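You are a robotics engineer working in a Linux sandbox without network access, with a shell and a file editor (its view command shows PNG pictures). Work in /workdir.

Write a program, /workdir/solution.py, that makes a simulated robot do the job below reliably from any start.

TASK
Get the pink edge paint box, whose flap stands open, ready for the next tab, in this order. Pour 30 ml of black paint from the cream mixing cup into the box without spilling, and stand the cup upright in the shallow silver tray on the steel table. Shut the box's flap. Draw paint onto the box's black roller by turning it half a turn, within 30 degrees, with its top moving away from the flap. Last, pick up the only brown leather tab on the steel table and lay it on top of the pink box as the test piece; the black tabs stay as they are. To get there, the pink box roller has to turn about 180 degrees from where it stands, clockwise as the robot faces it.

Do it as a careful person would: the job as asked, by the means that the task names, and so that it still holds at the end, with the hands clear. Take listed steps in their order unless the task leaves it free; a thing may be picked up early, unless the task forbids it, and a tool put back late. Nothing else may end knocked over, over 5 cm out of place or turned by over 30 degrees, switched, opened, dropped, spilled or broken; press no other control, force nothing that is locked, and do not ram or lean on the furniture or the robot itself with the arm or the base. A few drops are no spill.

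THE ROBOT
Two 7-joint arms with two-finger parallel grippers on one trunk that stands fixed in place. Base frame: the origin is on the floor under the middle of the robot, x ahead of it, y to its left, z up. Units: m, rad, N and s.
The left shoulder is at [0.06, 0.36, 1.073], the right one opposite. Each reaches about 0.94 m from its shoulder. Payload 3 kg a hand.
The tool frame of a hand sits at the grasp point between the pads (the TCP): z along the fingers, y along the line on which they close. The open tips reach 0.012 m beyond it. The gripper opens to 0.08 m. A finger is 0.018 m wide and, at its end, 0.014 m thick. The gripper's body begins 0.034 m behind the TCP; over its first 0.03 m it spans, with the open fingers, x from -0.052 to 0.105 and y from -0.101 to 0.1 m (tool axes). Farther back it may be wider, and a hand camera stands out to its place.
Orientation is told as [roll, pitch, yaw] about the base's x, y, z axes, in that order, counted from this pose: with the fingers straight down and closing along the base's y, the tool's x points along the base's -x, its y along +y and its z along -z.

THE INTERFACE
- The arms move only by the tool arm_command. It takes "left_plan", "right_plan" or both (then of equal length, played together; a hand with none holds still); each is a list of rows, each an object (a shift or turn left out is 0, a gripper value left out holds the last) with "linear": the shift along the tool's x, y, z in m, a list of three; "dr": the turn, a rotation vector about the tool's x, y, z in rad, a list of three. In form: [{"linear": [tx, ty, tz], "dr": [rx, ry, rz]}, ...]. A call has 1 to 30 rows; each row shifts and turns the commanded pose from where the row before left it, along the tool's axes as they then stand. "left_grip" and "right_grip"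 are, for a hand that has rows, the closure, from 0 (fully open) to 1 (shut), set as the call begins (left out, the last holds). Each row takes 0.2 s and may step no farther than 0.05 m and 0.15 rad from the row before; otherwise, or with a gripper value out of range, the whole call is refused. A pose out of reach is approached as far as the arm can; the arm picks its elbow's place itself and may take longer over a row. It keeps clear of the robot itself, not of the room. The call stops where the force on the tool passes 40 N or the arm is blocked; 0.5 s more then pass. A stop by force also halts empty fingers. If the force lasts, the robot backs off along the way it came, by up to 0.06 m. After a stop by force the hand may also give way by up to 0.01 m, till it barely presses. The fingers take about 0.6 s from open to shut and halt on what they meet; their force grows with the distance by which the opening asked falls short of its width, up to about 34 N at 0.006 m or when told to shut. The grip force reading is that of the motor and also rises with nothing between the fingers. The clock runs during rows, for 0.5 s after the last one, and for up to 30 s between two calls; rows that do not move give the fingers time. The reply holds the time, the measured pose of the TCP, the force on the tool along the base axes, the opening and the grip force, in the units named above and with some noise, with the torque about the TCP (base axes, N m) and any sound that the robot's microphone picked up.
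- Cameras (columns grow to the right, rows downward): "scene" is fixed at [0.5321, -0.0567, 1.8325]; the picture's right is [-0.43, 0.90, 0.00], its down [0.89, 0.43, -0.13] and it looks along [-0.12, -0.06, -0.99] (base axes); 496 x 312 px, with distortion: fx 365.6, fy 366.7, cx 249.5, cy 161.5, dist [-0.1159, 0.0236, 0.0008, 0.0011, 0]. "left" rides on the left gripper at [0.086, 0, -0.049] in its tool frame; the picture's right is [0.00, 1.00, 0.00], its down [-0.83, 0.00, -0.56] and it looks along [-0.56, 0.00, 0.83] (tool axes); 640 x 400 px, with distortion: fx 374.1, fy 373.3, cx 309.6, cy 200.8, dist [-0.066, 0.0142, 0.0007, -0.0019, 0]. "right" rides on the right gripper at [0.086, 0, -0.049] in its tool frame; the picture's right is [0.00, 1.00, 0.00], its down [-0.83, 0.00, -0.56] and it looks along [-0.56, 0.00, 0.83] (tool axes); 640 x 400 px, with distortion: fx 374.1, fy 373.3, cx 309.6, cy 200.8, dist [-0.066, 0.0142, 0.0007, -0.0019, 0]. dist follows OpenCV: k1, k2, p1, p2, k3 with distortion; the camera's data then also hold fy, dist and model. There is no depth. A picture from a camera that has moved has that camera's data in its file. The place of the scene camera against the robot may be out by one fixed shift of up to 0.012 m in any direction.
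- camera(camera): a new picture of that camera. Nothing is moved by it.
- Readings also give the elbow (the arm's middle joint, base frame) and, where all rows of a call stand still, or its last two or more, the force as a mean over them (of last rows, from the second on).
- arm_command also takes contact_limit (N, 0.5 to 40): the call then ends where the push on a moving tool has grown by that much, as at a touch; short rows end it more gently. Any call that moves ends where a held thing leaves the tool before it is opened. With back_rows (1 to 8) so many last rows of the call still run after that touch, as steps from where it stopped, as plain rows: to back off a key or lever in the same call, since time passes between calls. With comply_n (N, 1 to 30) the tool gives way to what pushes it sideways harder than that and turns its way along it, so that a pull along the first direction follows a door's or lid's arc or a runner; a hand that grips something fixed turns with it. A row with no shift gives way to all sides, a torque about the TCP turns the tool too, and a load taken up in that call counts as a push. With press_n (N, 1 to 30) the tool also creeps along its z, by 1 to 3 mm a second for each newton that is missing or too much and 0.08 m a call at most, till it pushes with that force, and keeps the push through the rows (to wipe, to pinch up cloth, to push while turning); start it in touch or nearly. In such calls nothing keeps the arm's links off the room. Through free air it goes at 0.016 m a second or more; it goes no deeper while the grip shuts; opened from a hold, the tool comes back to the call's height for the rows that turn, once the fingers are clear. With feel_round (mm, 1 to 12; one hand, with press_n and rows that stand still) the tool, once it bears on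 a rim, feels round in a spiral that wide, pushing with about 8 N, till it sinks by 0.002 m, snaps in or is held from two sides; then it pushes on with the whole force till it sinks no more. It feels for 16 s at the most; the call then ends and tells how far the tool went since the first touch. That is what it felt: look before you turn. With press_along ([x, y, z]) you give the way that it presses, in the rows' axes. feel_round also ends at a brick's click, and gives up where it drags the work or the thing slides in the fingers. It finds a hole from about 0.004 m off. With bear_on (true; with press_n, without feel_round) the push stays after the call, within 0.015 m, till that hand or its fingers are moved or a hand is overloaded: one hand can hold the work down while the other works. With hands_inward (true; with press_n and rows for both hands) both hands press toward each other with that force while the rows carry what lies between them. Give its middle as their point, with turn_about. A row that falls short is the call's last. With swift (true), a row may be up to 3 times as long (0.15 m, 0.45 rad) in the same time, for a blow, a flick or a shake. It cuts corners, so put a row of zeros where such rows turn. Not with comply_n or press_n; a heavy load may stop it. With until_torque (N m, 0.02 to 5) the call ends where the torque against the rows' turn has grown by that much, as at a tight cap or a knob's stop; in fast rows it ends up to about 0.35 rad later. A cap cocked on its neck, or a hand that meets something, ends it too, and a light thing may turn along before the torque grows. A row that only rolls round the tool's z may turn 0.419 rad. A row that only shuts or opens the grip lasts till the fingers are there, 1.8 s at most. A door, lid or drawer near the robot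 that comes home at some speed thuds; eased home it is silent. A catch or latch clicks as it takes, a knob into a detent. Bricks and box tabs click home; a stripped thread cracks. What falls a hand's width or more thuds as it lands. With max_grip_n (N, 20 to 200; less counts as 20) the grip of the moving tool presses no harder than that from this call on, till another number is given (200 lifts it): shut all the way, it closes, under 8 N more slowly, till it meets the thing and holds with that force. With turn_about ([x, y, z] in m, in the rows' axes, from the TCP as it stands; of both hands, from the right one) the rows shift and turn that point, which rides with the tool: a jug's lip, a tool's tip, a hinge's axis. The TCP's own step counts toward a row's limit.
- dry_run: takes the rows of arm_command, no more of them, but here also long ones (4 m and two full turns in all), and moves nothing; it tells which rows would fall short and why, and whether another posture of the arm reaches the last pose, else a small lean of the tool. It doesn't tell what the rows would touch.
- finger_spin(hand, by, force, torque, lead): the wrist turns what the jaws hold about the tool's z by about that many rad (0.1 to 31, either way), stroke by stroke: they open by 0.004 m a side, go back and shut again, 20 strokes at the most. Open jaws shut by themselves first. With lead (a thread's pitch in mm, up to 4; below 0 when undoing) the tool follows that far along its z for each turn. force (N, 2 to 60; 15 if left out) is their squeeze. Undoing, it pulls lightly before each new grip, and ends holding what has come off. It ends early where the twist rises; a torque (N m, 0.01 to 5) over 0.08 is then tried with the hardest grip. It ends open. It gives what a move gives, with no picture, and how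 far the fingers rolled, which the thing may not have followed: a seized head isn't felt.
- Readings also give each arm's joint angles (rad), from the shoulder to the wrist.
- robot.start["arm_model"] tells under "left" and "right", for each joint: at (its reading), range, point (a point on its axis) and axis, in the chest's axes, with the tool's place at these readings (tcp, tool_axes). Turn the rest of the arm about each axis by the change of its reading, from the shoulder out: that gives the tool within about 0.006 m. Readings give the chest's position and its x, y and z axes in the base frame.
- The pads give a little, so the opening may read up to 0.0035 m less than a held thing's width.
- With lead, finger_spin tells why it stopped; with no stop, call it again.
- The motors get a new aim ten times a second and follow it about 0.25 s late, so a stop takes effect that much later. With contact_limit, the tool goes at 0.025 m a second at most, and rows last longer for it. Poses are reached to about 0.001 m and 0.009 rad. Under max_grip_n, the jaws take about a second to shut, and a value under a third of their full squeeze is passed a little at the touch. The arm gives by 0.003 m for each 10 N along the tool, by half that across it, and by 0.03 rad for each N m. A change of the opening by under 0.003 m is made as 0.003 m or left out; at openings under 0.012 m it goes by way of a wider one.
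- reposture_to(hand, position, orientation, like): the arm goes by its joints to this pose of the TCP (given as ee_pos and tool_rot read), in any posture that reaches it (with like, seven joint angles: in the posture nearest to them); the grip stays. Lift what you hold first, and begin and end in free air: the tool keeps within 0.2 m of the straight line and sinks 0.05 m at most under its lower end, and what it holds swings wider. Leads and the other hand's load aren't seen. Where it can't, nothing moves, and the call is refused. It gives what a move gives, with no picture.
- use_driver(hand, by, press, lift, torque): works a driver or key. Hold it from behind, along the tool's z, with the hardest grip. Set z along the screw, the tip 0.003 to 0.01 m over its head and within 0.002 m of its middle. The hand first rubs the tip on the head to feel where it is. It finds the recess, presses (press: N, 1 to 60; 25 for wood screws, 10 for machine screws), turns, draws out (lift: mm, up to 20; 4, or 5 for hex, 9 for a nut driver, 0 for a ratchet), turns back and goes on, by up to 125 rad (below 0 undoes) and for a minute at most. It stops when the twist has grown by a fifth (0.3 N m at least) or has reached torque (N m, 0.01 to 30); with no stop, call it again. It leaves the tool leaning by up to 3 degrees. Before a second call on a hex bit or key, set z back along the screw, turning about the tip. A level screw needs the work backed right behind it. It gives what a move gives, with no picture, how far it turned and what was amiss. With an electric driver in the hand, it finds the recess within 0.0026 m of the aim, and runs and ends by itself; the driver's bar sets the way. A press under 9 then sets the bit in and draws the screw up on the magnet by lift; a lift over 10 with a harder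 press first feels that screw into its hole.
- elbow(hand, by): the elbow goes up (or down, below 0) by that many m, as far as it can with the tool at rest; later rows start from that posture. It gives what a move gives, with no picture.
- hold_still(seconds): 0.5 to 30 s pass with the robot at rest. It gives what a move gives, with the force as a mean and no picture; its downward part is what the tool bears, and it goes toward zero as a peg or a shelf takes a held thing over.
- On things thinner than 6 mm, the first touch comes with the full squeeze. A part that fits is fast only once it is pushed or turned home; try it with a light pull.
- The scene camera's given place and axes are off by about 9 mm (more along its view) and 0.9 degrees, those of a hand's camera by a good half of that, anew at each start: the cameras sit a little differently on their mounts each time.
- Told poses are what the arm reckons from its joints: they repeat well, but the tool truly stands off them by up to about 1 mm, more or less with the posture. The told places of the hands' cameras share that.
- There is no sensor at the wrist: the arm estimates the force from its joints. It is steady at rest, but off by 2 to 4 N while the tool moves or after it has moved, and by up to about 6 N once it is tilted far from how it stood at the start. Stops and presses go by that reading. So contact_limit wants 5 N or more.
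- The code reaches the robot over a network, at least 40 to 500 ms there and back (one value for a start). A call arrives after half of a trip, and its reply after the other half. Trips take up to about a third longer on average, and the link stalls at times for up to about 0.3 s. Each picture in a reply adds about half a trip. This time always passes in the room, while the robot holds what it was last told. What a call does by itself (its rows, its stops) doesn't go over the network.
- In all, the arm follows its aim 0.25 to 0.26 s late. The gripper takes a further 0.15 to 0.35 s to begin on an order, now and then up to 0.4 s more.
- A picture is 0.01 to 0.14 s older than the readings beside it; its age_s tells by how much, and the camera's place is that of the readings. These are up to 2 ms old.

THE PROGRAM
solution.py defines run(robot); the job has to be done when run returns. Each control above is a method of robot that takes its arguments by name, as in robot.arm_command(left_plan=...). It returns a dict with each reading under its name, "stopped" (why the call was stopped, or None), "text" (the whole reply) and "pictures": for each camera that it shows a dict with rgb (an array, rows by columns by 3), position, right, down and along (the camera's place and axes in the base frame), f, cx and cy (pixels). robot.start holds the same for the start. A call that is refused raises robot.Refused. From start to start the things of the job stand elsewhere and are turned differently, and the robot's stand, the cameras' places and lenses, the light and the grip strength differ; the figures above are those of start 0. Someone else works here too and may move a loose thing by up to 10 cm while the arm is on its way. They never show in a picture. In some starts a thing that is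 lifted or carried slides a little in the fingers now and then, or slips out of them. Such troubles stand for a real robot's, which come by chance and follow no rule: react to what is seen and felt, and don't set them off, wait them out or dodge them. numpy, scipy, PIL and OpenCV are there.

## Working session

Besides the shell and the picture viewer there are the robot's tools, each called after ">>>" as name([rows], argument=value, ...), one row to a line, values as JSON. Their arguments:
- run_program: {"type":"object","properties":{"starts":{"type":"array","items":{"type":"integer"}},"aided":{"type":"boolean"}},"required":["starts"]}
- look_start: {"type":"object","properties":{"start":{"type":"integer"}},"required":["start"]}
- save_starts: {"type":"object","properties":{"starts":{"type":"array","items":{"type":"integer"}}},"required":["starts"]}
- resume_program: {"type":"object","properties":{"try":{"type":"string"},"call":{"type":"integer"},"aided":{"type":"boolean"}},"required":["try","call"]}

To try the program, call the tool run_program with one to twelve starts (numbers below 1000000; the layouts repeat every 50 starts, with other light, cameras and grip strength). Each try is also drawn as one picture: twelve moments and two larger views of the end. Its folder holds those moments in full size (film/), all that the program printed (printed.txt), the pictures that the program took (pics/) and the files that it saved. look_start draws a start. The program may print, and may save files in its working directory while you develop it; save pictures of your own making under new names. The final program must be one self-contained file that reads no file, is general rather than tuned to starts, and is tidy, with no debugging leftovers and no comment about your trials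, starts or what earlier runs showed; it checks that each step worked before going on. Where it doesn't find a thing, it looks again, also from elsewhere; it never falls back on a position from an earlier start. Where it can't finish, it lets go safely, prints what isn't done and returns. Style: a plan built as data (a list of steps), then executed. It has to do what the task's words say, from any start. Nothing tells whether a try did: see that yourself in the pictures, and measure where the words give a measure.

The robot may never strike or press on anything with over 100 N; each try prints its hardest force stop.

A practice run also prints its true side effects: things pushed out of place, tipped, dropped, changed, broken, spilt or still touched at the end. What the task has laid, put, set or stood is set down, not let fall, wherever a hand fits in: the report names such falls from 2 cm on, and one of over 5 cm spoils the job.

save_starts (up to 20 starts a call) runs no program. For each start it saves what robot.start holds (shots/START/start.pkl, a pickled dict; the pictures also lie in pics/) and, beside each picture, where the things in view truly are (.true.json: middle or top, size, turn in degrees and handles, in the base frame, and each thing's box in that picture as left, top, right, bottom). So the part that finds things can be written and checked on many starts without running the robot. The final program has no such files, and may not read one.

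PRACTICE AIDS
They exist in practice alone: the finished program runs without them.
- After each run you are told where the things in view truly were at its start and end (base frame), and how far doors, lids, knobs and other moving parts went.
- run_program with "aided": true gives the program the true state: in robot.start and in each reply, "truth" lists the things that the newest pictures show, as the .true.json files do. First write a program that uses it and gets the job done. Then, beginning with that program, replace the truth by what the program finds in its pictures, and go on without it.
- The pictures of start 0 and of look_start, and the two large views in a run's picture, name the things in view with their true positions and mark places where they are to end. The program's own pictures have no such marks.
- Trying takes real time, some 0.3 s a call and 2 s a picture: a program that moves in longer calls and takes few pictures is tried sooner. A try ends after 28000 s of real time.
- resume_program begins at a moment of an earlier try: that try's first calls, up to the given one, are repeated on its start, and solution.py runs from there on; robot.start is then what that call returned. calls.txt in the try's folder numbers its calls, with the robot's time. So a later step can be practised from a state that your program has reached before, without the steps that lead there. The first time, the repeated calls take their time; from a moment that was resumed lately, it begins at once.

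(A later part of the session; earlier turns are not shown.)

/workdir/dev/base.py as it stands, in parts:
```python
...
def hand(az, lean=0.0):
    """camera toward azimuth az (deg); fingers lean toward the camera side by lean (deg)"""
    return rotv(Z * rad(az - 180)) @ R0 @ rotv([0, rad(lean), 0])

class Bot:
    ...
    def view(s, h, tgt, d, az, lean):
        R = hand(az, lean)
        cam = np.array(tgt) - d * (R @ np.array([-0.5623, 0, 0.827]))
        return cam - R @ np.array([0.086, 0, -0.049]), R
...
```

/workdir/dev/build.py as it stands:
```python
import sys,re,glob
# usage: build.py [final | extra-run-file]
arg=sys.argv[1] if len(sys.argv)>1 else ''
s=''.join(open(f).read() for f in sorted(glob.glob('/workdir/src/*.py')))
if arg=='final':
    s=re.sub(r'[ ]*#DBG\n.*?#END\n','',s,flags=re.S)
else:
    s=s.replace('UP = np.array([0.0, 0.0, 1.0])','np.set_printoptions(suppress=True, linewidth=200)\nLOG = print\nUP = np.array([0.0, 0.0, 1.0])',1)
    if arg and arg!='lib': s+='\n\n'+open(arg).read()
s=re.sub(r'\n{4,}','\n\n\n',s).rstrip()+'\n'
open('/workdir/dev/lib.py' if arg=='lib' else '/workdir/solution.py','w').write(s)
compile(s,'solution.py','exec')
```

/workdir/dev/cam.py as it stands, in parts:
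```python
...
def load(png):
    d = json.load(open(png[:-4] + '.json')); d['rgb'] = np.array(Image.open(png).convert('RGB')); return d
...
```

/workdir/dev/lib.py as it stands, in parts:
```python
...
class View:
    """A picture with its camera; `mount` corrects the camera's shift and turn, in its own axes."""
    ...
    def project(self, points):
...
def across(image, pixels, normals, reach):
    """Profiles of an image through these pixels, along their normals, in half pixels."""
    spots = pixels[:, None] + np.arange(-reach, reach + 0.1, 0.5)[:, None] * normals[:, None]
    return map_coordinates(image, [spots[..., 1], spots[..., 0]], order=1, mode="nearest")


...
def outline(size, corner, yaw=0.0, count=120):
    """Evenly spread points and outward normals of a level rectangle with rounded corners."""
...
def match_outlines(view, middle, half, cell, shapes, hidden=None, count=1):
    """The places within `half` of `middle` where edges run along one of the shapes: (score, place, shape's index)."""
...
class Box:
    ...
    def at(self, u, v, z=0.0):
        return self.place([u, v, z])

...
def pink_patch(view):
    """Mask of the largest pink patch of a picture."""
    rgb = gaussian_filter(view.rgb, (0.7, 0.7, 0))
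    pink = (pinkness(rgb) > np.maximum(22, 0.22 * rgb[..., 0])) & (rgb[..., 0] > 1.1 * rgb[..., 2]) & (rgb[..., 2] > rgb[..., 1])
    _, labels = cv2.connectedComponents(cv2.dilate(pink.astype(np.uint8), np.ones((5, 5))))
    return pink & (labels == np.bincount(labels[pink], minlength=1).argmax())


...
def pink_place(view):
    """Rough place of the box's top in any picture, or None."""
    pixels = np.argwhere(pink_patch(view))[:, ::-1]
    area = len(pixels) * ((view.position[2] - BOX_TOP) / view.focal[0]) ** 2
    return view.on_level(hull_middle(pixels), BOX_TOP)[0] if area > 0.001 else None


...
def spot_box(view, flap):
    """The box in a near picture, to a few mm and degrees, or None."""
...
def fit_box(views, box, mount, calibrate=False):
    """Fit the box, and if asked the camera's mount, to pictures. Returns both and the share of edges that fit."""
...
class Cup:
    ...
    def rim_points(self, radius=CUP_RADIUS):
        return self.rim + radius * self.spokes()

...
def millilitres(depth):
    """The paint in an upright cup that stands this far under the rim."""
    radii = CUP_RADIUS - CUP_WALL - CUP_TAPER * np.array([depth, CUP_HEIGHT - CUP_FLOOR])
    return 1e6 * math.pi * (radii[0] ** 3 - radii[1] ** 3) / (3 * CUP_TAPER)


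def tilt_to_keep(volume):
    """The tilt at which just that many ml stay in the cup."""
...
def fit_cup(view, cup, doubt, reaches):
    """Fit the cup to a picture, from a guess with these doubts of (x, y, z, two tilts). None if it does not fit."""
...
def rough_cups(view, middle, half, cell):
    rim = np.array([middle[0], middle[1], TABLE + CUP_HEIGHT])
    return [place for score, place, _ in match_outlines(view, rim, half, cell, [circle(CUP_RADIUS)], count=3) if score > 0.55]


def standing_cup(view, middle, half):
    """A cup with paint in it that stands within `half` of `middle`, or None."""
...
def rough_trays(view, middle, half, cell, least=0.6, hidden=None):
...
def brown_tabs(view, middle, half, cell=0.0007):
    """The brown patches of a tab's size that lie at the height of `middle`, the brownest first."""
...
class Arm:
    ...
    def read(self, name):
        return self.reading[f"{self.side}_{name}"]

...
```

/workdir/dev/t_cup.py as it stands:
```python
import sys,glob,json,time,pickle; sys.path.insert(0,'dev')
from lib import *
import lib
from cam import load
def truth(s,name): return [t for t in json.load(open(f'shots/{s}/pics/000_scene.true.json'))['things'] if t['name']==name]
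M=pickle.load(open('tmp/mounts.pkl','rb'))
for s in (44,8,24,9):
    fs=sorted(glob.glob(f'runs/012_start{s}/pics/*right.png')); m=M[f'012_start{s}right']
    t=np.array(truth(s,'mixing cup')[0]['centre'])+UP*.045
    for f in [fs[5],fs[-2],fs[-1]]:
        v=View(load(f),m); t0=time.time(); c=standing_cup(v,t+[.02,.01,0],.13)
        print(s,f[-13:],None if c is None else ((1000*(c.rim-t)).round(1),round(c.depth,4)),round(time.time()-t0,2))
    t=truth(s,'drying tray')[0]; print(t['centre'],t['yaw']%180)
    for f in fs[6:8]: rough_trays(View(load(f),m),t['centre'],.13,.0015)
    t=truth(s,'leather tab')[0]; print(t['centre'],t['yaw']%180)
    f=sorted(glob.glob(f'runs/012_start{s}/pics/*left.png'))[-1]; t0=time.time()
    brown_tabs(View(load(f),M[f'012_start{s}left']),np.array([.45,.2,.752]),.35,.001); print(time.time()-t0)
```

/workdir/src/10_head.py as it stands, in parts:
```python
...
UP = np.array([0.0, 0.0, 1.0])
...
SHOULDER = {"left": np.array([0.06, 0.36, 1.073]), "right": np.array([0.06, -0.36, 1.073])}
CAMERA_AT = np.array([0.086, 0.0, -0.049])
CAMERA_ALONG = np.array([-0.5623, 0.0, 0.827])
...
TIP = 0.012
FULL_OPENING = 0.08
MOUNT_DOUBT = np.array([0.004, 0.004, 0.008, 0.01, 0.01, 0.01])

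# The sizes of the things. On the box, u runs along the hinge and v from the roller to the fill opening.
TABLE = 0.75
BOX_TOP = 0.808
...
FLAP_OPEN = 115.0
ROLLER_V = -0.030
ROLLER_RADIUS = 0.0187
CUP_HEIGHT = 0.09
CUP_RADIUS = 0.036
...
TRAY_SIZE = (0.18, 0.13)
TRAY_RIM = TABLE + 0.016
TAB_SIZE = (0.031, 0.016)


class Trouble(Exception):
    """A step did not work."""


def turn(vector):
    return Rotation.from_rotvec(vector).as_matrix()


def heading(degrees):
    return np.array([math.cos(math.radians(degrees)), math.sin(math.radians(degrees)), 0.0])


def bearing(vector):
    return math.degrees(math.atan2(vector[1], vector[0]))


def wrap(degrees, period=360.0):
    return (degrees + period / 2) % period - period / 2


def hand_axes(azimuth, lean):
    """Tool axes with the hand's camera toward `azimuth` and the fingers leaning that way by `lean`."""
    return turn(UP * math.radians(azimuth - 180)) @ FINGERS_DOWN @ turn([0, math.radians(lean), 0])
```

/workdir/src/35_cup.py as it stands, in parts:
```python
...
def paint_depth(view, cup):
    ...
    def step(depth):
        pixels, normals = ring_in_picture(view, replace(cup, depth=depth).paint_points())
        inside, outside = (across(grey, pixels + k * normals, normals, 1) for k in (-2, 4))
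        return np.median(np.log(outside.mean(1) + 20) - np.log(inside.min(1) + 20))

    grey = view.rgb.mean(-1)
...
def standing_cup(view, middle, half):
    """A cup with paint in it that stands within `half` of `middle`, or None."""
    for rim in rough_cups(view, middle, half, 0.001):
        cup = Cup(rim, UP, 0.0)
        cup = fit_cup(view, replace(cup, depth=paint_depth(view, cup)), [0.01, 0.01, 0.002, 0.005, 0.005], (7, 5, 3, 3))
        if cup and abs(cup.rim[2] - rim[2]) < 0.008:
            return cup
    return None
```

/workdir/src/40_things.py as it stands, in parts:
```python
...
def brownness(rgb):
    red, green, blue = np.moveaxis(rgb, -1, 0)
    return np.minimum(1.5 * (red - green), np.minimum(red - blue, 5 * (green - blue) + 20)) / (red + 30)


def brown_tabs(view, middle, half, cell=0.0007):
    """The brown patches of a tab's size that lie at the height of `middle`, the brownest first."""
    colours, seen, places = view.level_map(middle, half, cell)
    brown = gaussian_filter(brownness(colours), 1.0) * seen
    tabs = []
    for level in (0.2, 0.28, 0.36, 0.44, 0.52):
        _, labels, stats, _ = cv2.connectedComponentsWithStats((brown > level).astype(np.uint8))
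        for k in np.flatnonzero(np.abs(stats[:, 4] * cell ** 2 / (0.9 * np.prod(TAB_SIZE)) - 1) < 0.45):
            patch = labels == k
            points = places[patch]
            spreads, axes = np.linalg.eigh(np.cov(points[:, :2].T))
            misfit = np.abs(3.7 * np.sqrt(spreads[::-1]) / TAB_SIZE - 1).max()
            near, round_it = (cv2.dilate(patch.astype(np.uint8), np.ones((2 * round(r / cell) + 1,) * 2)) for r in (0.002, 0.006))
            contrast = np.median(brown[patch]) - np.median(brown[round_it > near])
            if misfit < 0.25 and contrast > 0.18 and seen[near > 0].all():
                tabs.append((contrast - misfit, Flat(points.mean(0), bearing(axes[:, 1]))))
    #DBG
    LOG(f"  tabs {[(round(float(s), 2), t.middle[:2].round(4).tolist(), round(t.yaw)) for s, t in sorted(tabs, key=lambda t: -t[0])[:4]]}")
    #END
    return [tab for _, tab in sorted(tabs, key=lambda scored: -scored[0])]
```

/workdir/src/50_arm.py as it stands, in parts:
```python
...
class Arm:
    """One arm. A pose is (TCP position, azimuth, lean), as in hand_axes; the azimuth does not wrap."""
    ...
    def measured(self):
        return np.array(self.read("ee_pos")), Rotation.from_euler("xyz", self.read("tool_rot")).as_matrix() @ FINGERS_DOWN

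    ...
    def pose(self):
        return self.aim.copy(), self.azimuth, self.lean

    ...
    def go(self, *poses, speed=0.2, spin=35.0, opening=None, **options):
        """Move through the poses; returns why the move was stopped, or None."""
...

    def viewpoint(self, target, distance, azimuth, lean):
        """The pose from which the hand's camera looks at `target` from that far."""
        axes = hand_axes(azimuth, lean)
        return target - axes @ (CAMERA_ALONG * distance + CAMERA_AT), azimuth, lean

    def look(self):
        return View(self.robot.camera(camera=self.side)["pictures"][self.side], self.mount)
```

View /workdir/tmp/m.png

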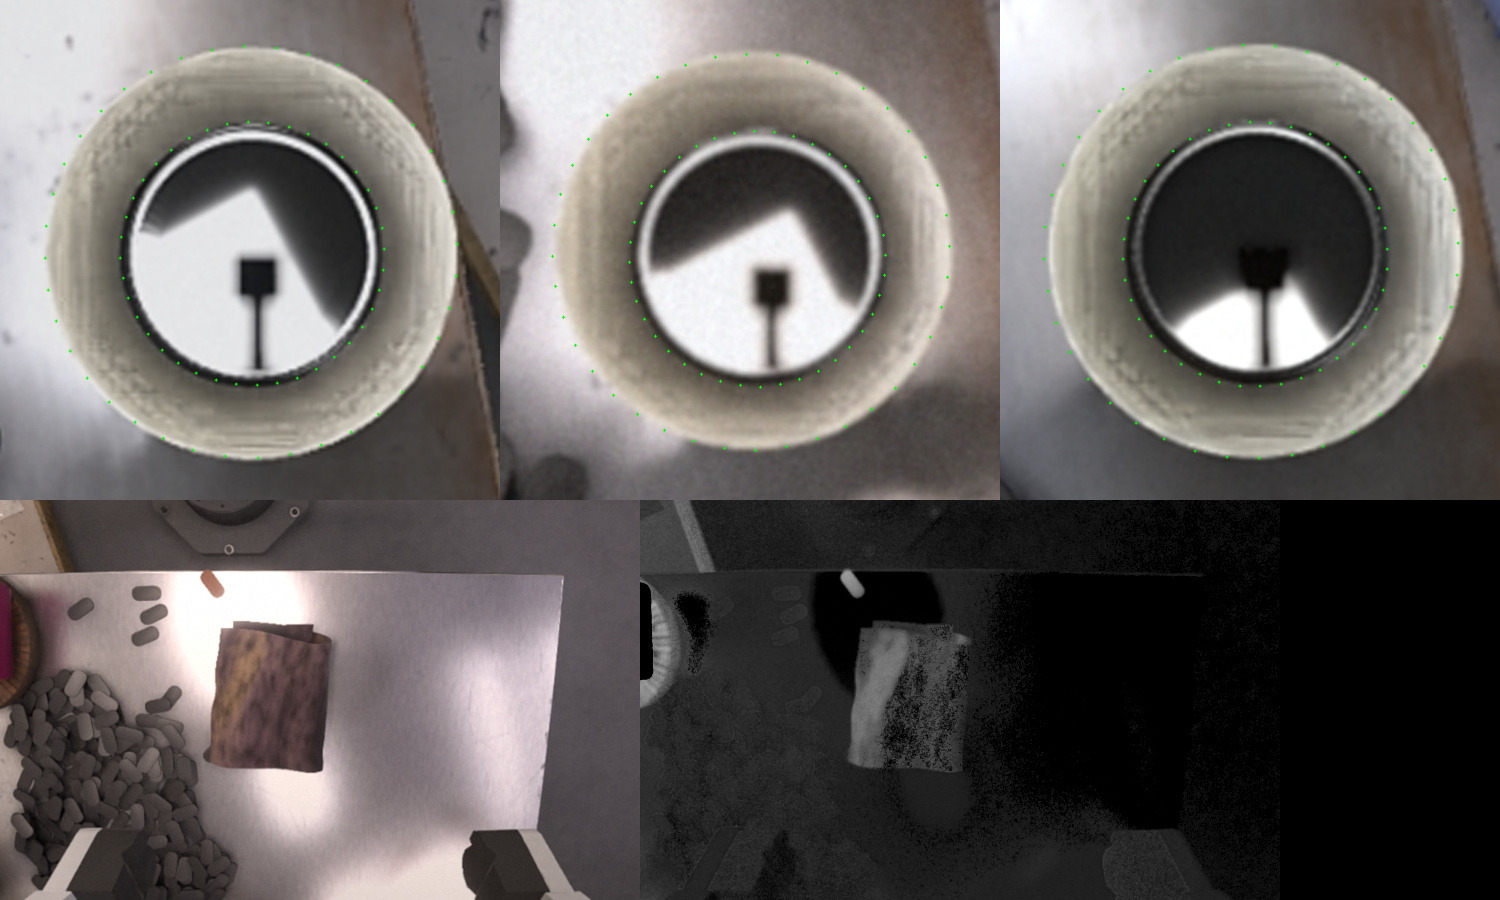

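```bash
cd /workdir && python - <<'E'
s=open('src/35_cup.py').read()
s=s.replace('''        inside, outside = (across(grey, pixels + k * normals, normals, 1) for k in (-2, 4))
        return np.median(np.log(outside.mean(1) + 20) - np.log(inside.min(1) + 20))
''','''        inside, outside = across(grey, pixels - normals, normals, 1), across(grey, pixels + 6 * normals, normals, 4)
        return np.median(np.log(outside.min(1) + 20) - np.log(inside.min(1) + 20))
''')
s=s.replace('(7, 5, 3, 3))','(6, 5, 4, 4))')
open('src/35_cup.py','w').write(s)
s=open('src/40_things.py').read()
s=s.replace('''    brown = gaussian_filter(brownness(colours), 1.0) * seen
''','''    cast = np.median(view.rgb[::4, ::4].reshape(-1, 3) / (view.rgb[::4, ::4].reshape(-1, 3).mean(1, keepdims=True) + 1), axis=0)
    brown = gaussian_filter(brownness(colours / np.clip(cast, 0.85, 1.15)), 1.0) * seen
''').replace('(0.2, 0.28, 0.36, 0.44, 0.52)','(0.1, 0.15, 0.2, 0.28, 0.36, 0.44)').replace('contrast > 0.18','contrast > 0.16')
open('src/40_things.py','w').write(s)
E
python dev/build.py lib; python dev/t_cup.py | grep -v "tray\|^\[\|^0\.\|fit"; python - <<'E'
import json,numpy as np,glob
rows=[]
for s in range(50):
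    T={}
    tabs=[]
    for f in glob.glob(f'/workdir/shots/{s}/pics/*true.json'):
        for t in json.load(open(f))['things']:
            if t['name']=='leather tab': tabs.append(t)
            else: T[t['name']]=t
    b=np.array(T['edge paint box']['centre'][:2]); c=np.array(T['mixing cup']['centre'][:2]); tr=np.array(T['drying tray']['centre'][:2]); yaw=T['drying tray']['yaw']
    tab=[t['centre'][:2] for t in tabs if t['centre'][2]<.752 and t['centre'][1]-b[1]>.19 and t['tilt']==0]
    sh=np.array([.06,-.36]); d=(sh-tr)/np.linalg.norm(sh-tr); bot=b+[.55,.145]
    cl=[]
    for az,off in((-10,0),(-10,.02),(0,.02),(10,.02)):
        p=tr+off*d; h=np.array([np.cos(np.radians(az)),np.sin(np.radians(az))]); l=np.array([-h[1],h[0]]); q=bot-p
        x,y=q@h,q@l
        cl.append(int(1000*(np.hypot(max(x-.005,-.1-x,0),max(abs(y)-.1,0))-.03)))
    rows.append((s,b,c-b,tr-b,np.linalg.norm(sh-tr),yaw,cl,np.linalg.norm(b-sh),[round(float(np.linalg.norm(np.array(t)-[.06,.36])),3) for t in tab[:1]]))
print('bottle',[(r[0],r[6]) for r in sorted(rows,key=lambda r:r[6][1])[:7]])
print('cupgap',[(r[0],r[2].round(3).tolist()) for r in sorted(rows,key=lambda r:r[2][0])[:7]])
print('reach',[(r[0],round(r[4],3),r[5]) for r in sorted(rows,key=lambda r:-r[4])[:7]])
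print('nearbox',[(r[0],round(r[7],3)) for r in sorted(rows,key=lambda r:r[7])[:7]])
print('neartab',[(r[0],r[8]) for r in sorted([r for r in rows if r[8]],key=lambda r:r[8])[:7]], 'none',[r[0] for r in rows if not r[8]])
E
```

```text
44 013_right.png (array([-0.5,  0.6,  0.5]), np.float64(0.0558)) 0.15
44 020_right.png (array([-0.4, -0.3, -1.1]), np.float64(0.0547)) 0.15
44 023_right.png (array([ 0. , -0.4, -0. ]), np.float64(0.0555)) 0.15
  tabs [(0.36, [0.3205, 0.2496], 100), (0.35, [0.3205, 0.2495], 100), (0.27, [0.3206, 0.2495], 100), (0.24, [0.3205, 0.2497], 100)]
8 013_right.png (array([ 0.1, -0.8,  0.2]), np.float64(0.0558)) 0.15
8 021_right.png (array([ 0.1, -0.8, -0.6]), np.float64(0.053)) 0.14
8 023_right.png (array([-0.3, -0.4, -0.1]), np.float64(0.0557)) 0.15
  tabs [(0.35, [0.3335, 0.1837], 150), (0.32, [0.3333, 0.1838], 150), (0.27, [0.3334, 0.1837], 150), (0.21, [0.3332, 0.1839], 151)]
24 013_right.png (array([ 1.4, -1.2, -2.4]), np.float64(0.0559)) 0.19
24 020_right.png (array([-0.1, -0.8, -0.2]), np.float64(0.0555)) 0.14
24 022_right.png (array([-0.5, -0.4, -0.5]), np.float64(0.0558)) 0.13
  tabs [(0.3, [0.4135, 0.1294], -147), (0.24, [0.4136, 0.1294], -147), (0.17, [0.4133, 0.1291], -146)]
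9 013_right.png (array([ 2.3, -0.8,  0.3]), np.float64(0.0562)) 0.15
9 020_right.png (array([ 0.3, -2.4, -0.4]), np.float64(0.0545)) 0.14
9 023_right.png (array([-0.1, -2.4,  0.6]), np.float64(0.0557)) 0.15
  tabs [(0.38, [0.4973, 0.3498], 128), (0.33, [0.4972, 0.3498], 128), (0.31, [0.4972, 0.3498], 128), (0.23, [0.4972, 0.3498], 128)]
bottle [(44, [-1, 7, 16, 30]), (1, [7, 15, 15, 21]), (8, [37, 42, 46, 47]), (3, [36, 43, 46, 56]), (16, [35, 47, 55, 67]), (23, [41, 48, 52, 61]), (38, [36, 51, 62, 76])]
cupgap [(2, [0.146, -0.042]), (34, [0.149, -0.059]), (21, [0.152, -0.039]), (23, [0.153, -0.038]), (29, [0.156, -0.043]), (7, [0.158, -0.067]), (12, [0.159, -0.057])]
reach [(24, np.float64(0.899), -89.0), (16, np.float64(0.883), 123.0), (11, np.float64(0.883), -94.0), (1, np.float64(0.877), -2.0), (48, np.float64(0.863), -90.0), (7, np.float64(0.858), -91.0), (3, np.float64(0.845), 80.0)]
nearbox [(18, np.float64(0.26)), (44, np.float64(0.26)), (8, np.float64(0.276)), (6, np.float64(0.333)), (1, np.float64(0.343)), (3, np.float64(0.343)), (20, np.float64(0.343))]
neartab [(18, [0.221]), (39, [0.266]), (40, [0.277]), (44, [0.282]), (33, [0.288]), (32, [0.295]), (49, [0.304])] none [0, 3, 38]
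```

```bash
cd /workdir && python - <<'E'
s=open('src/50_arm.py').read()
i=s.index('    def viewpoint(')
s=s[:i]+'''    def reach(self, *poses, **options):
        """Move through the poses, and insist on arriving."""
        stopped = self.go(*poses, **options)
        if not self.arrived and not stopped:
            stopped = self.go(poses[-1], **options)
        if not self.arrived:
            raise Trouble(f"the {self.side} hand did not get there ({stopped or 'out of reach'})")

    def raised(self, by):
        return self.aim + by * UP, self.azimuth, self.lean

    def rise_to(self, z, **options):
        if self.aim[2] < z:
            self.go(self.raised(z - self.aim[2]), **options)

    def wait(self, seconds, **options):
        self.go(*[self.pose] * round(5 * seconds), **options)

    def lower_to_touch(self, z, speed=0.015):
        """Go down, to z at the most. Returns the height at which something was met, or None."""
        met = self.go(self.raised(z - self.aim[2]), speed=speed, contact_limit=TOUCH)
        return self.measured()[0][2] if met else None

    def viewpoint(self, target, distance, azimuth, lean, aside=0.0):
        """The pose from which the hand's camera looks from that far at `target`, or `aside` of it."""
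        return target - hand_axes(azimuth, lean) @ (CAMERA_ALONG * distance + CAMERA_AT - [0, aside, 0]), azimuth, lean

    def look(self):
        return View(self.robot.camera(camera=self.side)["pictures"][self.side], self.mount)


'''
open('src/50_arm.py','w').write(s)
s=open('src/10_head.py').read()
s=s.replace('FULL_OPENING = 0.08\n','FULL_OPENING = 0.08\nTOUCH = 5.0\n')
s=s.replace('''TAB_SIZE = (0.031, 0.016)
''','''TAB_SIZE = (0.031, 0.016)

# The job.
DOSE = 30.0
ROLLER_TURN = 180.0
''')
open('src/10_head.py','w').write(s)
E
cat > src/60_job.py <<'E'
# ---------------------------------------------------------------- finding things

PARK = {"left": np.array([0.45, 0.33, 1.12]), "right": np.array([0.45, -0.45, 1.12])}
WORKPLACE = np.array([0.62, 0.0, TABLE])
SWEEP = [np.array([x, y, TABLE]) for x, y in ((0.45, -0.18), (0.65, -0.18), (0.85, -0.18), (0.65, 0.1), (0.45, 0.1))]
# Views of the box, as (distance, azimuth, lean, aside), that together also tell how the camera sits on the hand.
BOX_VIEWS = {"left": [(0.30, 180, 30, -0.08), (0.20, 165, 10, 0.0), (0.25, 90, 10, 0.06), (0.24, 15, 15, -0.04)],
             "right": [(0.30, 180, 30, 0.08), (0.20, 200, 20, 0.0), (0.25, 270, 15, 0.06), (0.26, 350, -10, 0.04)]}
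CUP_AZIMUTH, CUP_LEAN = 350.0, 35.0


class Job:
    """The arms, and what is known so far."""

    def __init__(self, robot):
        self.robot = robot
        self.left, self.right = Arm(robot, "left"), Arm(robot, "right")
        self.box = self.tray = self.cup_in_hand = self.cup_stood = self.full = None
        self.rolled = 0.0

    def scene(self):
        return View(self.robot.camera(camera="scene")["pictures"]["scene"])


def park(arm):
    arm.rise_to(0.95)
    arm.go((PARK[arm.side], arm.azimuth, 0.0))


def watch_box(job):
    """Put the left hand where it sees the box and is out of the right arm's way."""
    job.left.go(job.left.viewpoint(job.box.top, 0.55, 75, -15))


def survey_box(job, arm):
    """Find the box and measure it from several sides, together with the mount of this arm's camera."""
    first, *others = BOX_VIEWS[arm.side]
    rough = job.box.top if job.box else pink_place(job.scene())
    flap = job.box.flap if job.box else FLAP_OPEN
    for place in ([] if rough is None else [rough]) + [p + (BOX_TOP - TABLE) * UP for p in SWEEP]:
        arm.go(arm.viewpoint(place, *first))
        views = [arm.look()]
        seen = pink_place(views[0])
        if seen is not None and np.linalg.norm(seen - place) > 0.04:
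            arm.go(arm.viewpoint(seen, *first))
            views = [arm.look()]
        box = spot_box(views[0], flap)
        if box:
            break
    else:
        raise Trouble("the pink box is not to be seen")
    for other in others:
        arm.go(arm.viewpoint(box.top, *other))
        views.append(arm.look())
    job.box, mount, fitting = fit_box(views, box, arm.mount, calibrate=True)
    #DBG
    LOG(f"  box {job.box.top.round(4)} {job.box.yaw:.1f} mount {(1000 * mount).round(1)} fit {fitting:.2f} {TRUE(job, 'edge paint box', job.box.top)}")
    #END
    if fitting < 0.7:
        raise Trouble("the views of the box do not agree")
    arm.mount = mount


def box_shift(job, arm):
    """Look at the box again from where the hand is. Returns how far it is from where it was thought to be."""
    view = arm.look()
    box, _, fitting = fit_box([view], job.box, arm.mount)
    if fitting < 0.6:
        spotted = spot_box(view, job.box.flap)
        if spotted:
            box, _, fitting = fit_box([view], spotted, arm.mount)
    #DBG
    LOG(f"  box again {box.top.round(4)} {box.yaw:.1f} fit {fitting:.2f} {TRUE(job, 'edge paint box', box.top)}")
    #END
    if fitting < 0.6:
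        raise Trouble("the box is not where it was")
    shift = np.linalg.norm(box.at(0, 0.05) - job.box.at(0, 0.05)) + np.linalg.norm(box.top - job.box.top)
    job.box = box
    return shift


def box_azimuth(job, arm):
    """The azimuth at which the fingers close across the hinge."""
    middle = 130.0 if arm.side == "left" else 290.0
    return middle + wrap(job.box.yaw - middle, 180)


def hover_over_box(job, arm, v, **options):
    """Bring the fingers over that spot of the box, following the box if it has been moved."""
    for height in (0.08, 0.2, 0.08, 0.2, 0.08):
        arm.reach((job.box.at(0, v, height), box_azimuth(job, arm), 0.0), **options)
        try:
            if box_shift(job, arm) < 0.01 and height < 0.1:
                return
        except Trouble:
            continue
    raise Trouble("the box is not to be found again")


def survey_left(job):
    park(job.right)
    survey_box(job, job.left)
    watch_box(job)


def survey_right(job):
    survey_box(job, job.right)


# ---------------------------------------------------------------- the cup and the paint

def look_for_cup(job, arm, first):
    def places():
        yield from first
        park(arm)
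        yield from rough_cups(job.scene(), WORKPLACE, 0.45, 0.003)
        yield from SWEEP

    for place in places():
        rim = np.array([place[0], place[1], TABLE + CUP_HEIGHT])
        if np.linalg.norm(rim[:2] - SHOULDER["right"][:2]) > 0.95:
            continue
        arm.rise_to(0.95)
        arm.go(arm.viewpoint(rim, 0.28, CUP_AZIMUTH, 15))
        cup = standing_cup(arm.look(), rim, 0.15)
        if cup:
            return cup
    raise Trouble("the cup is not to be seen")


def cup_grasp(cup, above=0.0):
    """The pose with the pads on both sides of the cup, just under its rim."""
    return cup.rim + (above - 0.013) * UP - 0.002 * hand_axes(CUP_AZIMUTH, CUP_LEAN)[:, 2], CUP_AZIMUTH, CUP_LEAN


def held_cup(job, pose=None):
    """The cup in the right hand, with that hand as it stands or at this pose."""
    place, axes = job.right.measured() if pose is None else (pose[0], hand_axes(*pose[1:]))
    return replace(job.cup_in_hand, rim=place + axes @ job.cup_in_hand.rim, axis=axes @ job.cup_in_hand.axis)


def note_held(job, cup):
    place, axes = job.right.measured()
    job.cup_in_hand = replace(cup, rim=axes.T @ (cup.rim - place), axis=axes.T @ cup.axis)


def check_hold(job):
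    if job.right.read("opening") < 0.05:
        job.cup_in_hand = None
        raise Trouble("the cup has slipped out of the hand")


def measure_paint(job):
    """Look into the held cup, which is upright: note how it sits in the hand, and return the ml in it."""
    check_hold(job)
    for reaches in ((14, 9, 6, 4, 4), (30, 20, 12, 7, 4, 4), (45, 30, 18, 10, 6, 4, 4)):
        cup = fit_cup(job.right.look(), held_cup(job), [0.005, 0.005, 0.005, 0.05, 0.05], reaches)
        if cup:
            note_held(job, cup)
            #DBG
            LOG(f"  held {(1000 * job.cup_in_hand.rim).round(1)} lean {upright_lean(job):.2f} side {np.degrees(job.cup_in_hand.axis[1]):.2f} depth {1000 * cup.depth:.2f} ml {millilitres(cup.depth):.2f} {TRUE(job, 'mixing cup', cup.rim - cup.axis * .045)}")
            #END
            return millilitres(cup.depth)
        job.right.wait(1.0)
    raise Trouble("the paint in the cup cannot be measured")


def upright_lean(job):
    return math.degrees(math.atan2(job.cup_in_hand.axis[0], -job.cup_in_hand.axis[2]))


def carrying(job, rim, azimuth, tilt=0.0):
    """The pose that has the middle of the held cup's rim there, with the cup tilted forward by `tilt`."""
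    lean = upright_lean(job) - tilt
    return rim - hand_axes(azimuth, lean) @ job.cup_in_hand.rim, azimuth, lean


def pouring(job, lip, tilt):
    """The pose that has the held cup's lip there, tilted along the box's hinge."""
    azimuth = 360 + wrap(job.box.yaw, 180)
    forward = heading(azimuth) * math.cos(math.radians(tilt)) - UP * math.sin(math.radians(tilt))
    return carrying(job, lip - CUP_RADIUS * forward, azimuth, tilt)


def pick_up_cup(job):
    arm = job.right
    if job.cup_in_hand:
        return
    places = [job.cup_stood.rim] if job.cup_stood else rough_cups(job.scene(), WORKPLACE, 0.45, 0.003)
    cup = look_for_cup(job, arm, places)
    for _ in range(5):
        job.cup_stood = cup
        arm.reach(cup_grasp(cup, 0.06), opening=FULL_OPENING, max_grip_n=200)
        seen = standing_cup(arm.look(), cup.rim, 0.04)
        #DBG
        LOG(f"  cup {cup.rim.round(4)} {TRUE(job, 'mixing cup', cup.rim)} hover {seen and TRUE(job, 'mixing cup', seen.rim)}")
        #END
        if seen and np.linalg.norm(seen.rim - cup.rim) < 0.01:
            break
        cup = seen or look_for_cup(job, arm, [cup.rim])
    else:
        raise Trouble("the cup does not stay in its place")
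    job.cup_stood = cup = seen
    arm.reach(cup_grasp(cup, 0.035))
    blocked = arm.go(cup_grasp(cup), contact_limit=TOUCH + 2)
    between = not blocked and fit_cup(arm.look(), cup, [0.005, 0.005, 0.003, 0.01, 0.01], (14, 9, 6, 4))
    if between and np.linalg.norm((between.rim - cup.rim)[:2]) < 0.004:
        arm.wait(1.6, opening=0.0)
    if not 0.055 < arm.read("opening") < 0.075:
        arm.wait(1.0, opening=FULL_OPENING)
        arm.go(cup_grasp(cup, 0.08), speed=0.1)
        raise Trouble("the cup was not between the fingers")
    note_held(job, between)
    arm.reach(arm.raised(0.02), arm.raised(0.11), speed=0.08)
    measure_paint(job)


def tip_cup(job, tilt, onset):
    """Tilt the cup that far over the fill opening until it stops running, and bring it back upright."""
    def lip(ahead=0.0, above=0.0):
        return job.box.at(-0.012, 0.037, 0.047) + ahead * heading(wrap(job.box.yaw, 180)) + above * UP

    arm, start = job.right, job.right.pose
    dry = min(onset - 12, 50.0)
    for _ in range(4):
        arm.reach(pouring(job, lip(0.12, 0.11), min(dry, 35.0)), pouring(job, lip(0.05, 0.08), dry), speed=0.1, spin=18)
        if box_shift(job, job.left) < 0.012:
            break
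    else:
        raise Trouble("the box does not stay in its place")
    arm.reach(pouring(job, lip(0.0, 0.03), dry), pouring(job, lip(0.0, 0.008), dry + 3), speed=0.06, spin=10)
    down = [pouring(job, lip(), t) for t in np.linspace(onset - 4, tilt, 6)]
    try:
        arm.reach(down[0], speed=0.03, spin=8)
        arm.reach(*down[1:], spin=3)
        arm.wait(POUR_SECONDS)
        #DBG
        LOG(f"  tilt {tilt:.2f} onset {onset:.2f} {TRUE(job, 'mixing cup', held_cup(job).rim - held_cup(job).axis * .045)}")
        #END
    finally:
        arm.go(*down[::-1], pouring(job, lip(0.0, 0.008), dry + 3), *[pouring(job, lip(0.0, 0.008), dry + 3)] * 5, spin=12)
    arm.reach(pouring(job, lip(0.0, 0.03), dry), pouring(job, lip(0.05, 0.08), dry),
              pouring(job, lip(0.12, 0.11), min(dry, 35.0)), start, speed=0.1, spin=18)


POUR_SECONDS = 5.0


def pour(job):
    pick_up_cup(job)
    arm = job.right
    rim = job.box.top + [0.0, 0.0, 0.14] + max(0.16, 0.52 - job.box.top[0]) * heading(0)
    arm.reach(carrying(job, rim, CUP_AZIMUTH), speed=0.1, spin=10)
    arm.wait(1.0)
    left = measure_paint(job)
    if job.full is None:
        job.full = left
    extra = 0.0
    for _ in range(5):
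        missing = DOSE - (job.full - left)
        if missing < 1.5:
            break
        wanted = left - (missing - 6 if missing > 15 else missing)
        tilt = tilt_to_keep(wanted) + extra
        tip_cup(job, tilt, tilt_to_keep(left))
        arm.wait(1.0)
        before, left = left, measure_paint(job)
        extra = np.clip(tilt - tilt_to_keep(left), -3, 5) if before - left > 1.5 else extra + 1.0
        #DBG
        LOG(f"  poured {job.full - left:.2f} of {job.full:.1f}, wanted {job.full - wanted:.2f}, extra {extra:.2f}")
        #END
    print(f"Poured {job.full - left:.1f} ml.")
    if abs(job.full - left - DOSE) > 4:
        raise Trouble(f"{job.full - left:.0f} ml went into the box")


def hidden_by_cup(job, view):
    """Mask of what the held cup and the fingers cover in the right hand's picture."""
    mask = np.zeros(view.rgb.shape[:2], np.uint8)
    cv2.fillConvexPoly(mask, cv2.convexHull(view.project(held_cup(job).rim_points(CUP_RADIUS + 0.004)).astype(np.int32)), 1)
    return mask


def look_for_tray(job, first):
    def places():
        yield from first
        yield from (tray.middle for tray in rough_trays(job.scene(), WORKPLACE, 0.45, 0.003))
        yield from SWEEP[1:3]

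    arm = job.right
    for place in places():
        if not 0.55 < np.linalg.norm(place[:2] - SHOULDER["right"][:2]) < 1.0:
            continue
        arm.go(carrying(job, np.array([place[0], place[1], TABLE + 0.3]) - 0.14 * heading(CUP_AZIMUTH), CUP_AZIMUTH),
               speed=0.12, spin=10)
        view = arm.look()
        trays = rough_trays(view, place, 0.12, 0.002, hidden=hidden_by_cup(job, view))
        if trays:
            return trays[0]
    raise Trouble("the tray is not to be seen")


def in_tray(tray, place):
    """A place in the tray's own axes."""
    return (turn(UP * math.radians(tray.yaw)).T @ (place - tray.middle))[:2]


def set_cup_down(job, foot, azimuth):
    """Lower the held cup until it stands at `foot`, and let go of it."""
    arm = job.right
    arm.reach(carrying(job, foot + (CUP_HEIGHT + 0.022) * UP, azimuth), speed=0.08, spin=10)
    for _ in range(2):
        met = arm.lower_to_touch(arm.aim[2] - (held_cup(job).foot[2] - foot[2]) - 0.008, speed=0.01)
        #DBG
        LOG(f"  foot {held_cup(job).foot.round(4)} met {met} {TRUE(job, 'mixing cup', held_cup(job).rim - held_cup(job).axis * .045)}")
        #END
        if met and held_cup(job).foot[2] < foot[2] + 0.006:
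            break
    else:
        arm.go(arm.raised(0.05), speed=0.08)
        raise Trouble("the cup did not come to stand at the right height")
    job.cup_stood, job.cup_in_hand = held_cup(job), None
    arm.wait(1.2, opening=FULL_OPENING)
    arm.go(arm.raised(0.035), speed=0.05)
    arm.go(arm.raised(0.04), speed=0.1)


def stand_cup_in_tray(job):
    pick_up_cup(job)
    arm = job.right
    for _ in range(4):
        job.tray = look_for_tray(job, [job.tray.middle] if job.tray else [])
        #DBG
        LOG(f"  tray {TRUE(job, 'drying tray', job.tray.middle)}")
        #END
        nearer = np.clip(0.1 * in_tray(job.tray, SHOULDER["right"]), [-0.025, -0.012], [0.025, 0.012])
        foot = job.tray.middle + turn(UP * math.radians(job.tray.yaw)) @ [*nearer, TABLE + 0.001 - TRAY_RIM]
        arm.reach(carrying(job, foot + (CUP_HEIGHT + 0.06) * UP, 360.0), speed=0.12, spin=10)
        measure_paint(job)
        view = arm.look()
        shape = outline(np.array(TRAY_SIZE) - 0.003, 0.012, job.tray.yaw)
        score = match_outlines(view, job.tray.middle, 0.006, 0.001, [shape], hidden_by_cup(job, view))[0][0]
        #DBG
        LOG(f"  tray still {score:.2f}")
        #END
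        if score > 0.2:
            break
    else:
        raise Trouble("the tray does not stay in its place")
    set_cup_down(job, foot, 360.0)
    arm.go(arm.viewpoint(job.tray.middle, 0.3, CUP_AZIMUTH, 25))
    view = arm.look()
    cup, trays = standing_cup(view, job.cup_stood.rim, 0.03), rough_trays(view, job.tray.middle, 0.05, 0.002, 0.5)
    if not cup or not trays or (np.abs(in_tray(trays[0], cup.foot)) > np.array(TRAY_SIZE) / 2 - 0.03).any():
        raise Trouble("the cup is not seen standing in the tray")
    park(arm)


# ---------------------------------------------------------------- the flap and the roller

# The closed fingers' way, as (v, z) of their tips, from behind the open flap to just over the shut one.
FLAP_WAY = [(-0.04, 0.035), (0.015, 0.035), (0.025, 0.03), (0.035, 0.02), (0.043, 0.01)]
ROLLER_STROKES = 4


def fingertips(job, arm, v, z):
    return job.box.at(0, v, z + TIP), box_azimuth(job, arm), 0.0


def flap_covers_opening(job, view):
    spots = job.box.place([(u, v, 0.0) for u in np.linspace(-0.03, 0.03, 9) for v in np.linspace(0.02, 0.052, 7)])
    columns, rows = np.clip(view.project(spots).round().astype(int), 0, np.array(view.rgb.shape[1::-1]) - 1).T
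    return pink_patch(view)[rows, columns].mean() > 0.85


def shut_flap(job):
    arm = job.left
    hover_over_box(job, arm, FLAP_WAY[0][0], opening=0.0, max_grip_n=20)
    arm.reach(*[fingertips(job, arm, v, z) for v, z in FLAP_WAY], speed=0.04)
    for _ in range(2):
        met = arm.lower_to_touch(BOX_TOP + TIP - 0.005, speed=0.01)
        shut = met and met < BOX_TOP + TIP + 0.003
        if shut:
            break
    arm.go(arm.raised(0.03), fingertips(job, arm, 0.02, 0.1), speed=0.1)
    #DBG
    LOG(f"  flap met {met} {TRUE(job, 'pink paint box flap')}")
    #END
    if not shut or not flap_covers_opening(job, arm.look()):
        raise Trouble("the flap is not shut")
    job.box = replace(job.box, flap=0.0)


def turn_roller(job):
    """Stroke the roller's top away from the flap with the closed fingers."""
    arm, top = job.left, 0.005
    hover_over_box(job, arm, ROLLER_V, opening=0.0)
    stroke = math.radians(ROLLER_TURN) * ROLLER_RADIUS / ROLLER_STROKES
    for _ in range(ROLLER_STROKES + 3):
        length = min(stroke, math.radians(ROLLER_TURN - job.rolled) * ROLLER_RADIUS)
        if length < 0.003:
            break
        arm.reach(fingertips(job, arm, ROLLER_V + length / 2, top + 0.008), speed=0.08)
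        met = arm.lower_to_touch(BOX_TOP + TIP + top - 0.004, speed=0.01)
        if met and met < BOX_TOP + TIP + top + 0.003:
            start = arm.measured()[0]
            arm.go((arm.aim + job.box.at(0, -length, -0.0005) - job.box.top, arm.azimuth, 0.0), speed=0.015)
            job.rolled += math.degrees((start - arm.measured()[0]) @ heading(job.box.yaw + 90) / ROLLER_RADIUS)
        arm.go(arm.raised(0.009), speed=0.03)
        #DBG
        LOG(f"  roller met {met} rolled {job.rolled:.1f} {TRUE(job, 'pink box roller')}")
        #END
    arm.go(fingertips(job, arm, 0.0, 0.1), speed=0.1)
    if box_shift(job, arm) > 0.02 or abs(job.rolled - ROLLER_TURN) > 15:
        raise Trouble("the roller has not followed the fingers")
    print(f"Turned the roller by {job.rolled:.0f} degrees.")


# ---------------------------------------------------------------- the tab

TAB_V = 0.035


def look_for_tab(job, first):
    arm = job.left
    sweep = [job.box.top + [ahead, aside, 0] for ahead, aside in ((0.08, 0.36), (0.08, 0.12), (0.3, 0.36), (0.3, 0.12))]
    for place in first + sweep:
        middle = np.array([max(place[0], 0.36), place[1], TABLE + 0.002])
        arm.rise_to(0.9)
        arm.go(arm.viewpoint(middle, 0.4, 170, 30))
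        tabs = brown_tabs(arm.look(), middle, 0.35, 0.001)
        if tabs:
            return tabs[0]
    raise Trouble("the brown tab is not to be seen")


def tab_grasp(arm, tab, above):
    middle = bearing(tab.middle - SHOULDER[arm.side]) + (135 if arm.side == "left" else 225)
    return tab.middle + (above + TIP) * UP, middle + wrap(tab.yaw - middle, 180), 0.0


def pick_up_tab(job):
    arm = job.left
    tab = look_for_tab(job, [])
    #DBG
    for a in (job.left, job.right):
        LOG("  DRY", job.robot.dry_run(**{f"{a.side}_plan": a.rows([tab_grasp(a, tab, 0.06), tab_grasp(a, tab, 0)], 9, 900)})["text"][:400]) if np.linalg.norm((tab.middle - SHOULDER["left"])[:2]) < 0.29 else None
    #END
    for _ in range(5):
        arm.reach(tab_grasp(arm, tab, 0.06), opening=0.027, max_grip_n=20)
        seen = brown_tabs(arm.look(), tab.middle, 0.12)
        if seen and np.linalg.norm(seen[0].middle - tab.middle) < 0.01:
            break
        tab = seen[0] if seen else look_for_tab(job, [tab.middle])
    else:
        raise Trouble("the tab does not stay in its place")
    tab = seen[0]
    #DBG
    LOG(f"  tab {tab.middle.round(4)} {TRUE(job, 'leather tab', tab.middle)}")
    #END
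    arm.reach(tab_grasp(arm, tab, 0.01), speed=0.08)
    met = arm.lower_to_touch(TABLE + TIP - 0.004, speed=0.01)
    arm.go(arm.raised(0.0002))
    arm.wait(1.6, opening=0.0)
    arm.go(arm.raised(0.01), arm.raised(0.04), speed=0.05)
    #DBG
    LOG(f"  tab met {met} opening {arm.read('opening')}")
    #END
    if not 0.009 < arm.read("opening") < 0.02:
        raise Trouble("the tab is not in the fingers")
    return arm


def lay_tab(job):
    arm = pick_up_tab(job)
    arm.reach(fingertips(job, arm, 0.16, 0.0), speed=0.15)
    hover_over_box(job, arm, TAB_V, speed=0.15)
    arm.reach(fingertips(job, arm, TAB_V, 0.012), speed=0.08)
    met = arm.lower_to_touch(BOX_TOP + TIP - 0.005, speed=0.01)
    arm.go(arm.raised(0.001))
    arm.wait(1.0, opening=0.026)
    arm.go(arm.raised(0.015), fingertips(job, arm, TAB_V, 0.1), speed=0.06)
    tabs = brown_tabs(arm.look(), job.box.at(0, TAB_V, 0.002), 0.05)
    #DBG
    LOG(f"  laid met {met} {tabs and TRUE(job, 'leather tab', tabs[0].middle)}")
    #END
    if not tabs:
        raise Trouble("the tab is not seen on the box")
    park(arm)


E
cat > src/90_run.py <<'E'
# ---------------------------------------------------------------- the plan

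PLAN = [
    ("find the box with the left hand's camera", survey_left, 3),
    ("find the box with the right hand's camera", survey_right, 3),
    ("pick up the cup", pick_up_cup, 4),
    ("pour 30 ml into the box", pour, 2),
    ("stand the cup in the tray", stand_cup_in_tray, 3),
    ("shut the flap", shut_flap, 3),
    ("turn the roller half a turn", turn_roller, 2),
    ("lay the brown tab on the box", lay_tab, 5),
]


def run(robot):
    job = Job(robot)
    #DBG
    job.last_truth = None
    #END
    for number, (title, step, tries) in enumerate(PLAN):
        for _ in range(tries):
            try:
                #DBG
                LOG("STEP", title)
                #END
                step(job)
                break
            except (Trouble, robot.Refused) as trouble:
                print(f"Trying to {title}: {trouble}.")
        else:
            print("Not done: " + "; ".join(title for title, _, _ in PLAN[number:]) + ".")
            return
    print("Done.")
#DBG


def TRUE(job, name, place=None):
    readings = sorted([job.left.reading, job.right.reading], key=lambda r: r["time"])
    things = [t for t in readings[-1].get("truth") or [] if t["name"] == name]
    if not things:
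        return ""
    if place is None:
        return f"TRUE {things[0].get('now')}"
    t = min(things, key=lambda t: np.linalg.norm(np.array(t["centre"]) - place))
    return f"TRUE err {(1000 * (place - t['centre'])).round(1)} yaw {t.get('yaw')} tilt {t.get('tilt')}"


def LOG(*words):
    with open("log.txt", "a") as f:
        print(*words, file=f)
#END
E
sed -i "s/\\\\nLOG = print\\\\nUP/\\\\nUP/" dev/build.py && sed -i "s/^s=re.sub(r'\\\\n{4,}'/if arg=='lib': s+='\\\\nLOG = print\\\\n'\n&/" dev/build.py && cat dev/build.py && python dev/build.py
```

```text
import sys,re,glob
# usage: build.py [final | extra-run-file]
arg=sys.argv[1] if len(sys.argv)>1 else ''
s=''.join(open(f).read() for f in sorted(glob.glob('/workdir/src/*.py')))
if arg=='final':
    s=re.sub(r'[ ]*#DBG\n.*?#END\n','',s,flags=re.S)
else:
    s=s.replace('UP = np.array([0.0, 0.0, 1.0])','np.set_printoptions(suppress=True, linewidth=200)\nUP = np.array([0.0, 0.0, 1.0])',1)
    if arg and arg!='lib': s+='\n\n'+open(arg).read()
if arg=='lib': s+='\nLOG = print\n'
s=re.sub(r'\n{4,}','\n\n\n',s).rstrip()+'\n'
open('/workdir/dev/lib.py' if arg=='lib' else '/workdir/solution.py','w').write(s)
compile(s,'solution.py','exec')
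```

>>> run_program(starts=[0], aided=true)

```text
start 0: the program ran to its end; ended at 167 s after 82 calls; force stops 0; side effects: waste cup is still touched; picture: runs/013_start0/film.png
truly, at the start (base frame, m): mixing cup middle [0.584, -0.207, 0.795], turned 48.0 degrees; edge paint box middle [0.41, -0.144, 0.788], turned -95.0 degrees; drying tray middle [0.75, -0.195, 0.758], turned 0.0 degrees; pink paint box flap middle [0.41, -0.145, 0.838], turned to 115.0 degrees (shut 0.0, open 115.0); pink box roller middle [0.408, -0.174, 0.794], turned to 0.0 degrees (shut 0.0, open 360.0); leather tab middle [0.622, 0.09, 0.758], turned -68.0 degrees; leather tab middle [0.595, 0.08, 0.758], turned -39.0 degrees; leather tab middle [0.611, 0.09, 0.756], turned 33.0 degrees; leather tab middle [0.569, 0.092, 0.758], turned 1.0 degrees; leather tab middle [0.689, 0.126, 0.758], turned -51.0 degrees; leather tab middle [0.672, 0.112, 0.756], turned -4.0 degrees; leather tab middle [0.644, 0.098, 0.754], turned 14.0 degrees; leather tab middle [0.677, 0.121, 0.755], turned 25.0 degrees; leather tab middle [0.612, 0.094, 0.752], turned 7.0 degrees; leather tab middle [0.576, 0.096, 0.753], turned 3.0 degrees; leather tab middle [0.566, 0.082, 0.756], turned -33.0 degrees
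truly, at the end (base frame, m): mixing cup middle [0.571, -0.146, 0.908], turned 44.0 degrees; edge paint box middle [0.41, -0.144, 0.788], turned -95.0 degrees; drying tray middle [0.75, -0.195, 0.758], turned 0.0 degrees; pink paint box flap middle [0.41, -0.145, 0.838], turned to 115.0 degrees (shut 0.0, open 115.0); leather tab middle [0.534, -0.114, 0.753], turned -30.0 degrees; leather tab middle [0.523, -0.096, 0.759], turned -12.0 degrees; leather tab middle [0.543, -0.097, 0.754], turned -25.0 degrees; leather tab middle [0.572, -0.093, 0.754], turned 49.0 degrees; leather tab middle [0.589, -0.105, 0.751], turned -28.0 degrees; leather tab middle [0.61, -0.107, 0.754], turned 63.0 degrees; leather tab middle [0.641, -0.107, 0.764], turned 36.0 degrees; leather tab middle [0.51, -0.094, 0.761], turned 11.0 degrees; leather tab middle [0.587, -0.073, 0.758], turned -58.0 degrees; leather tab middle [0.642, -0.113, 0.76], turned 22.0 degrees; leather tab middle [0.566, -0.086, 0.751], turned -7.0 degrees; leather tab middle [0.595, -0.084, 0.753], turned 8.0 degrees
truly, parts that move: pink paint box flap turns from 0 (shut) to 115 (open) degrees: 115 at the start, 115 to 115 on the way, 115 at the end; pink box roller turns from 0 (shut) to 360 (open) degrees: 0 at the start, 0 to 0 on the way, 0 at the end
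Trying to pour 30 ml into the box: the paint in the cup cannot be measured.
Trying to pour 30 ml into the box: the paint in the cup cannot be measured.
Not done: pour 30 ml into the box; stand the cup in the tray; shut the flap; turn the roller half a turn; lay the brown tab on the box.
```

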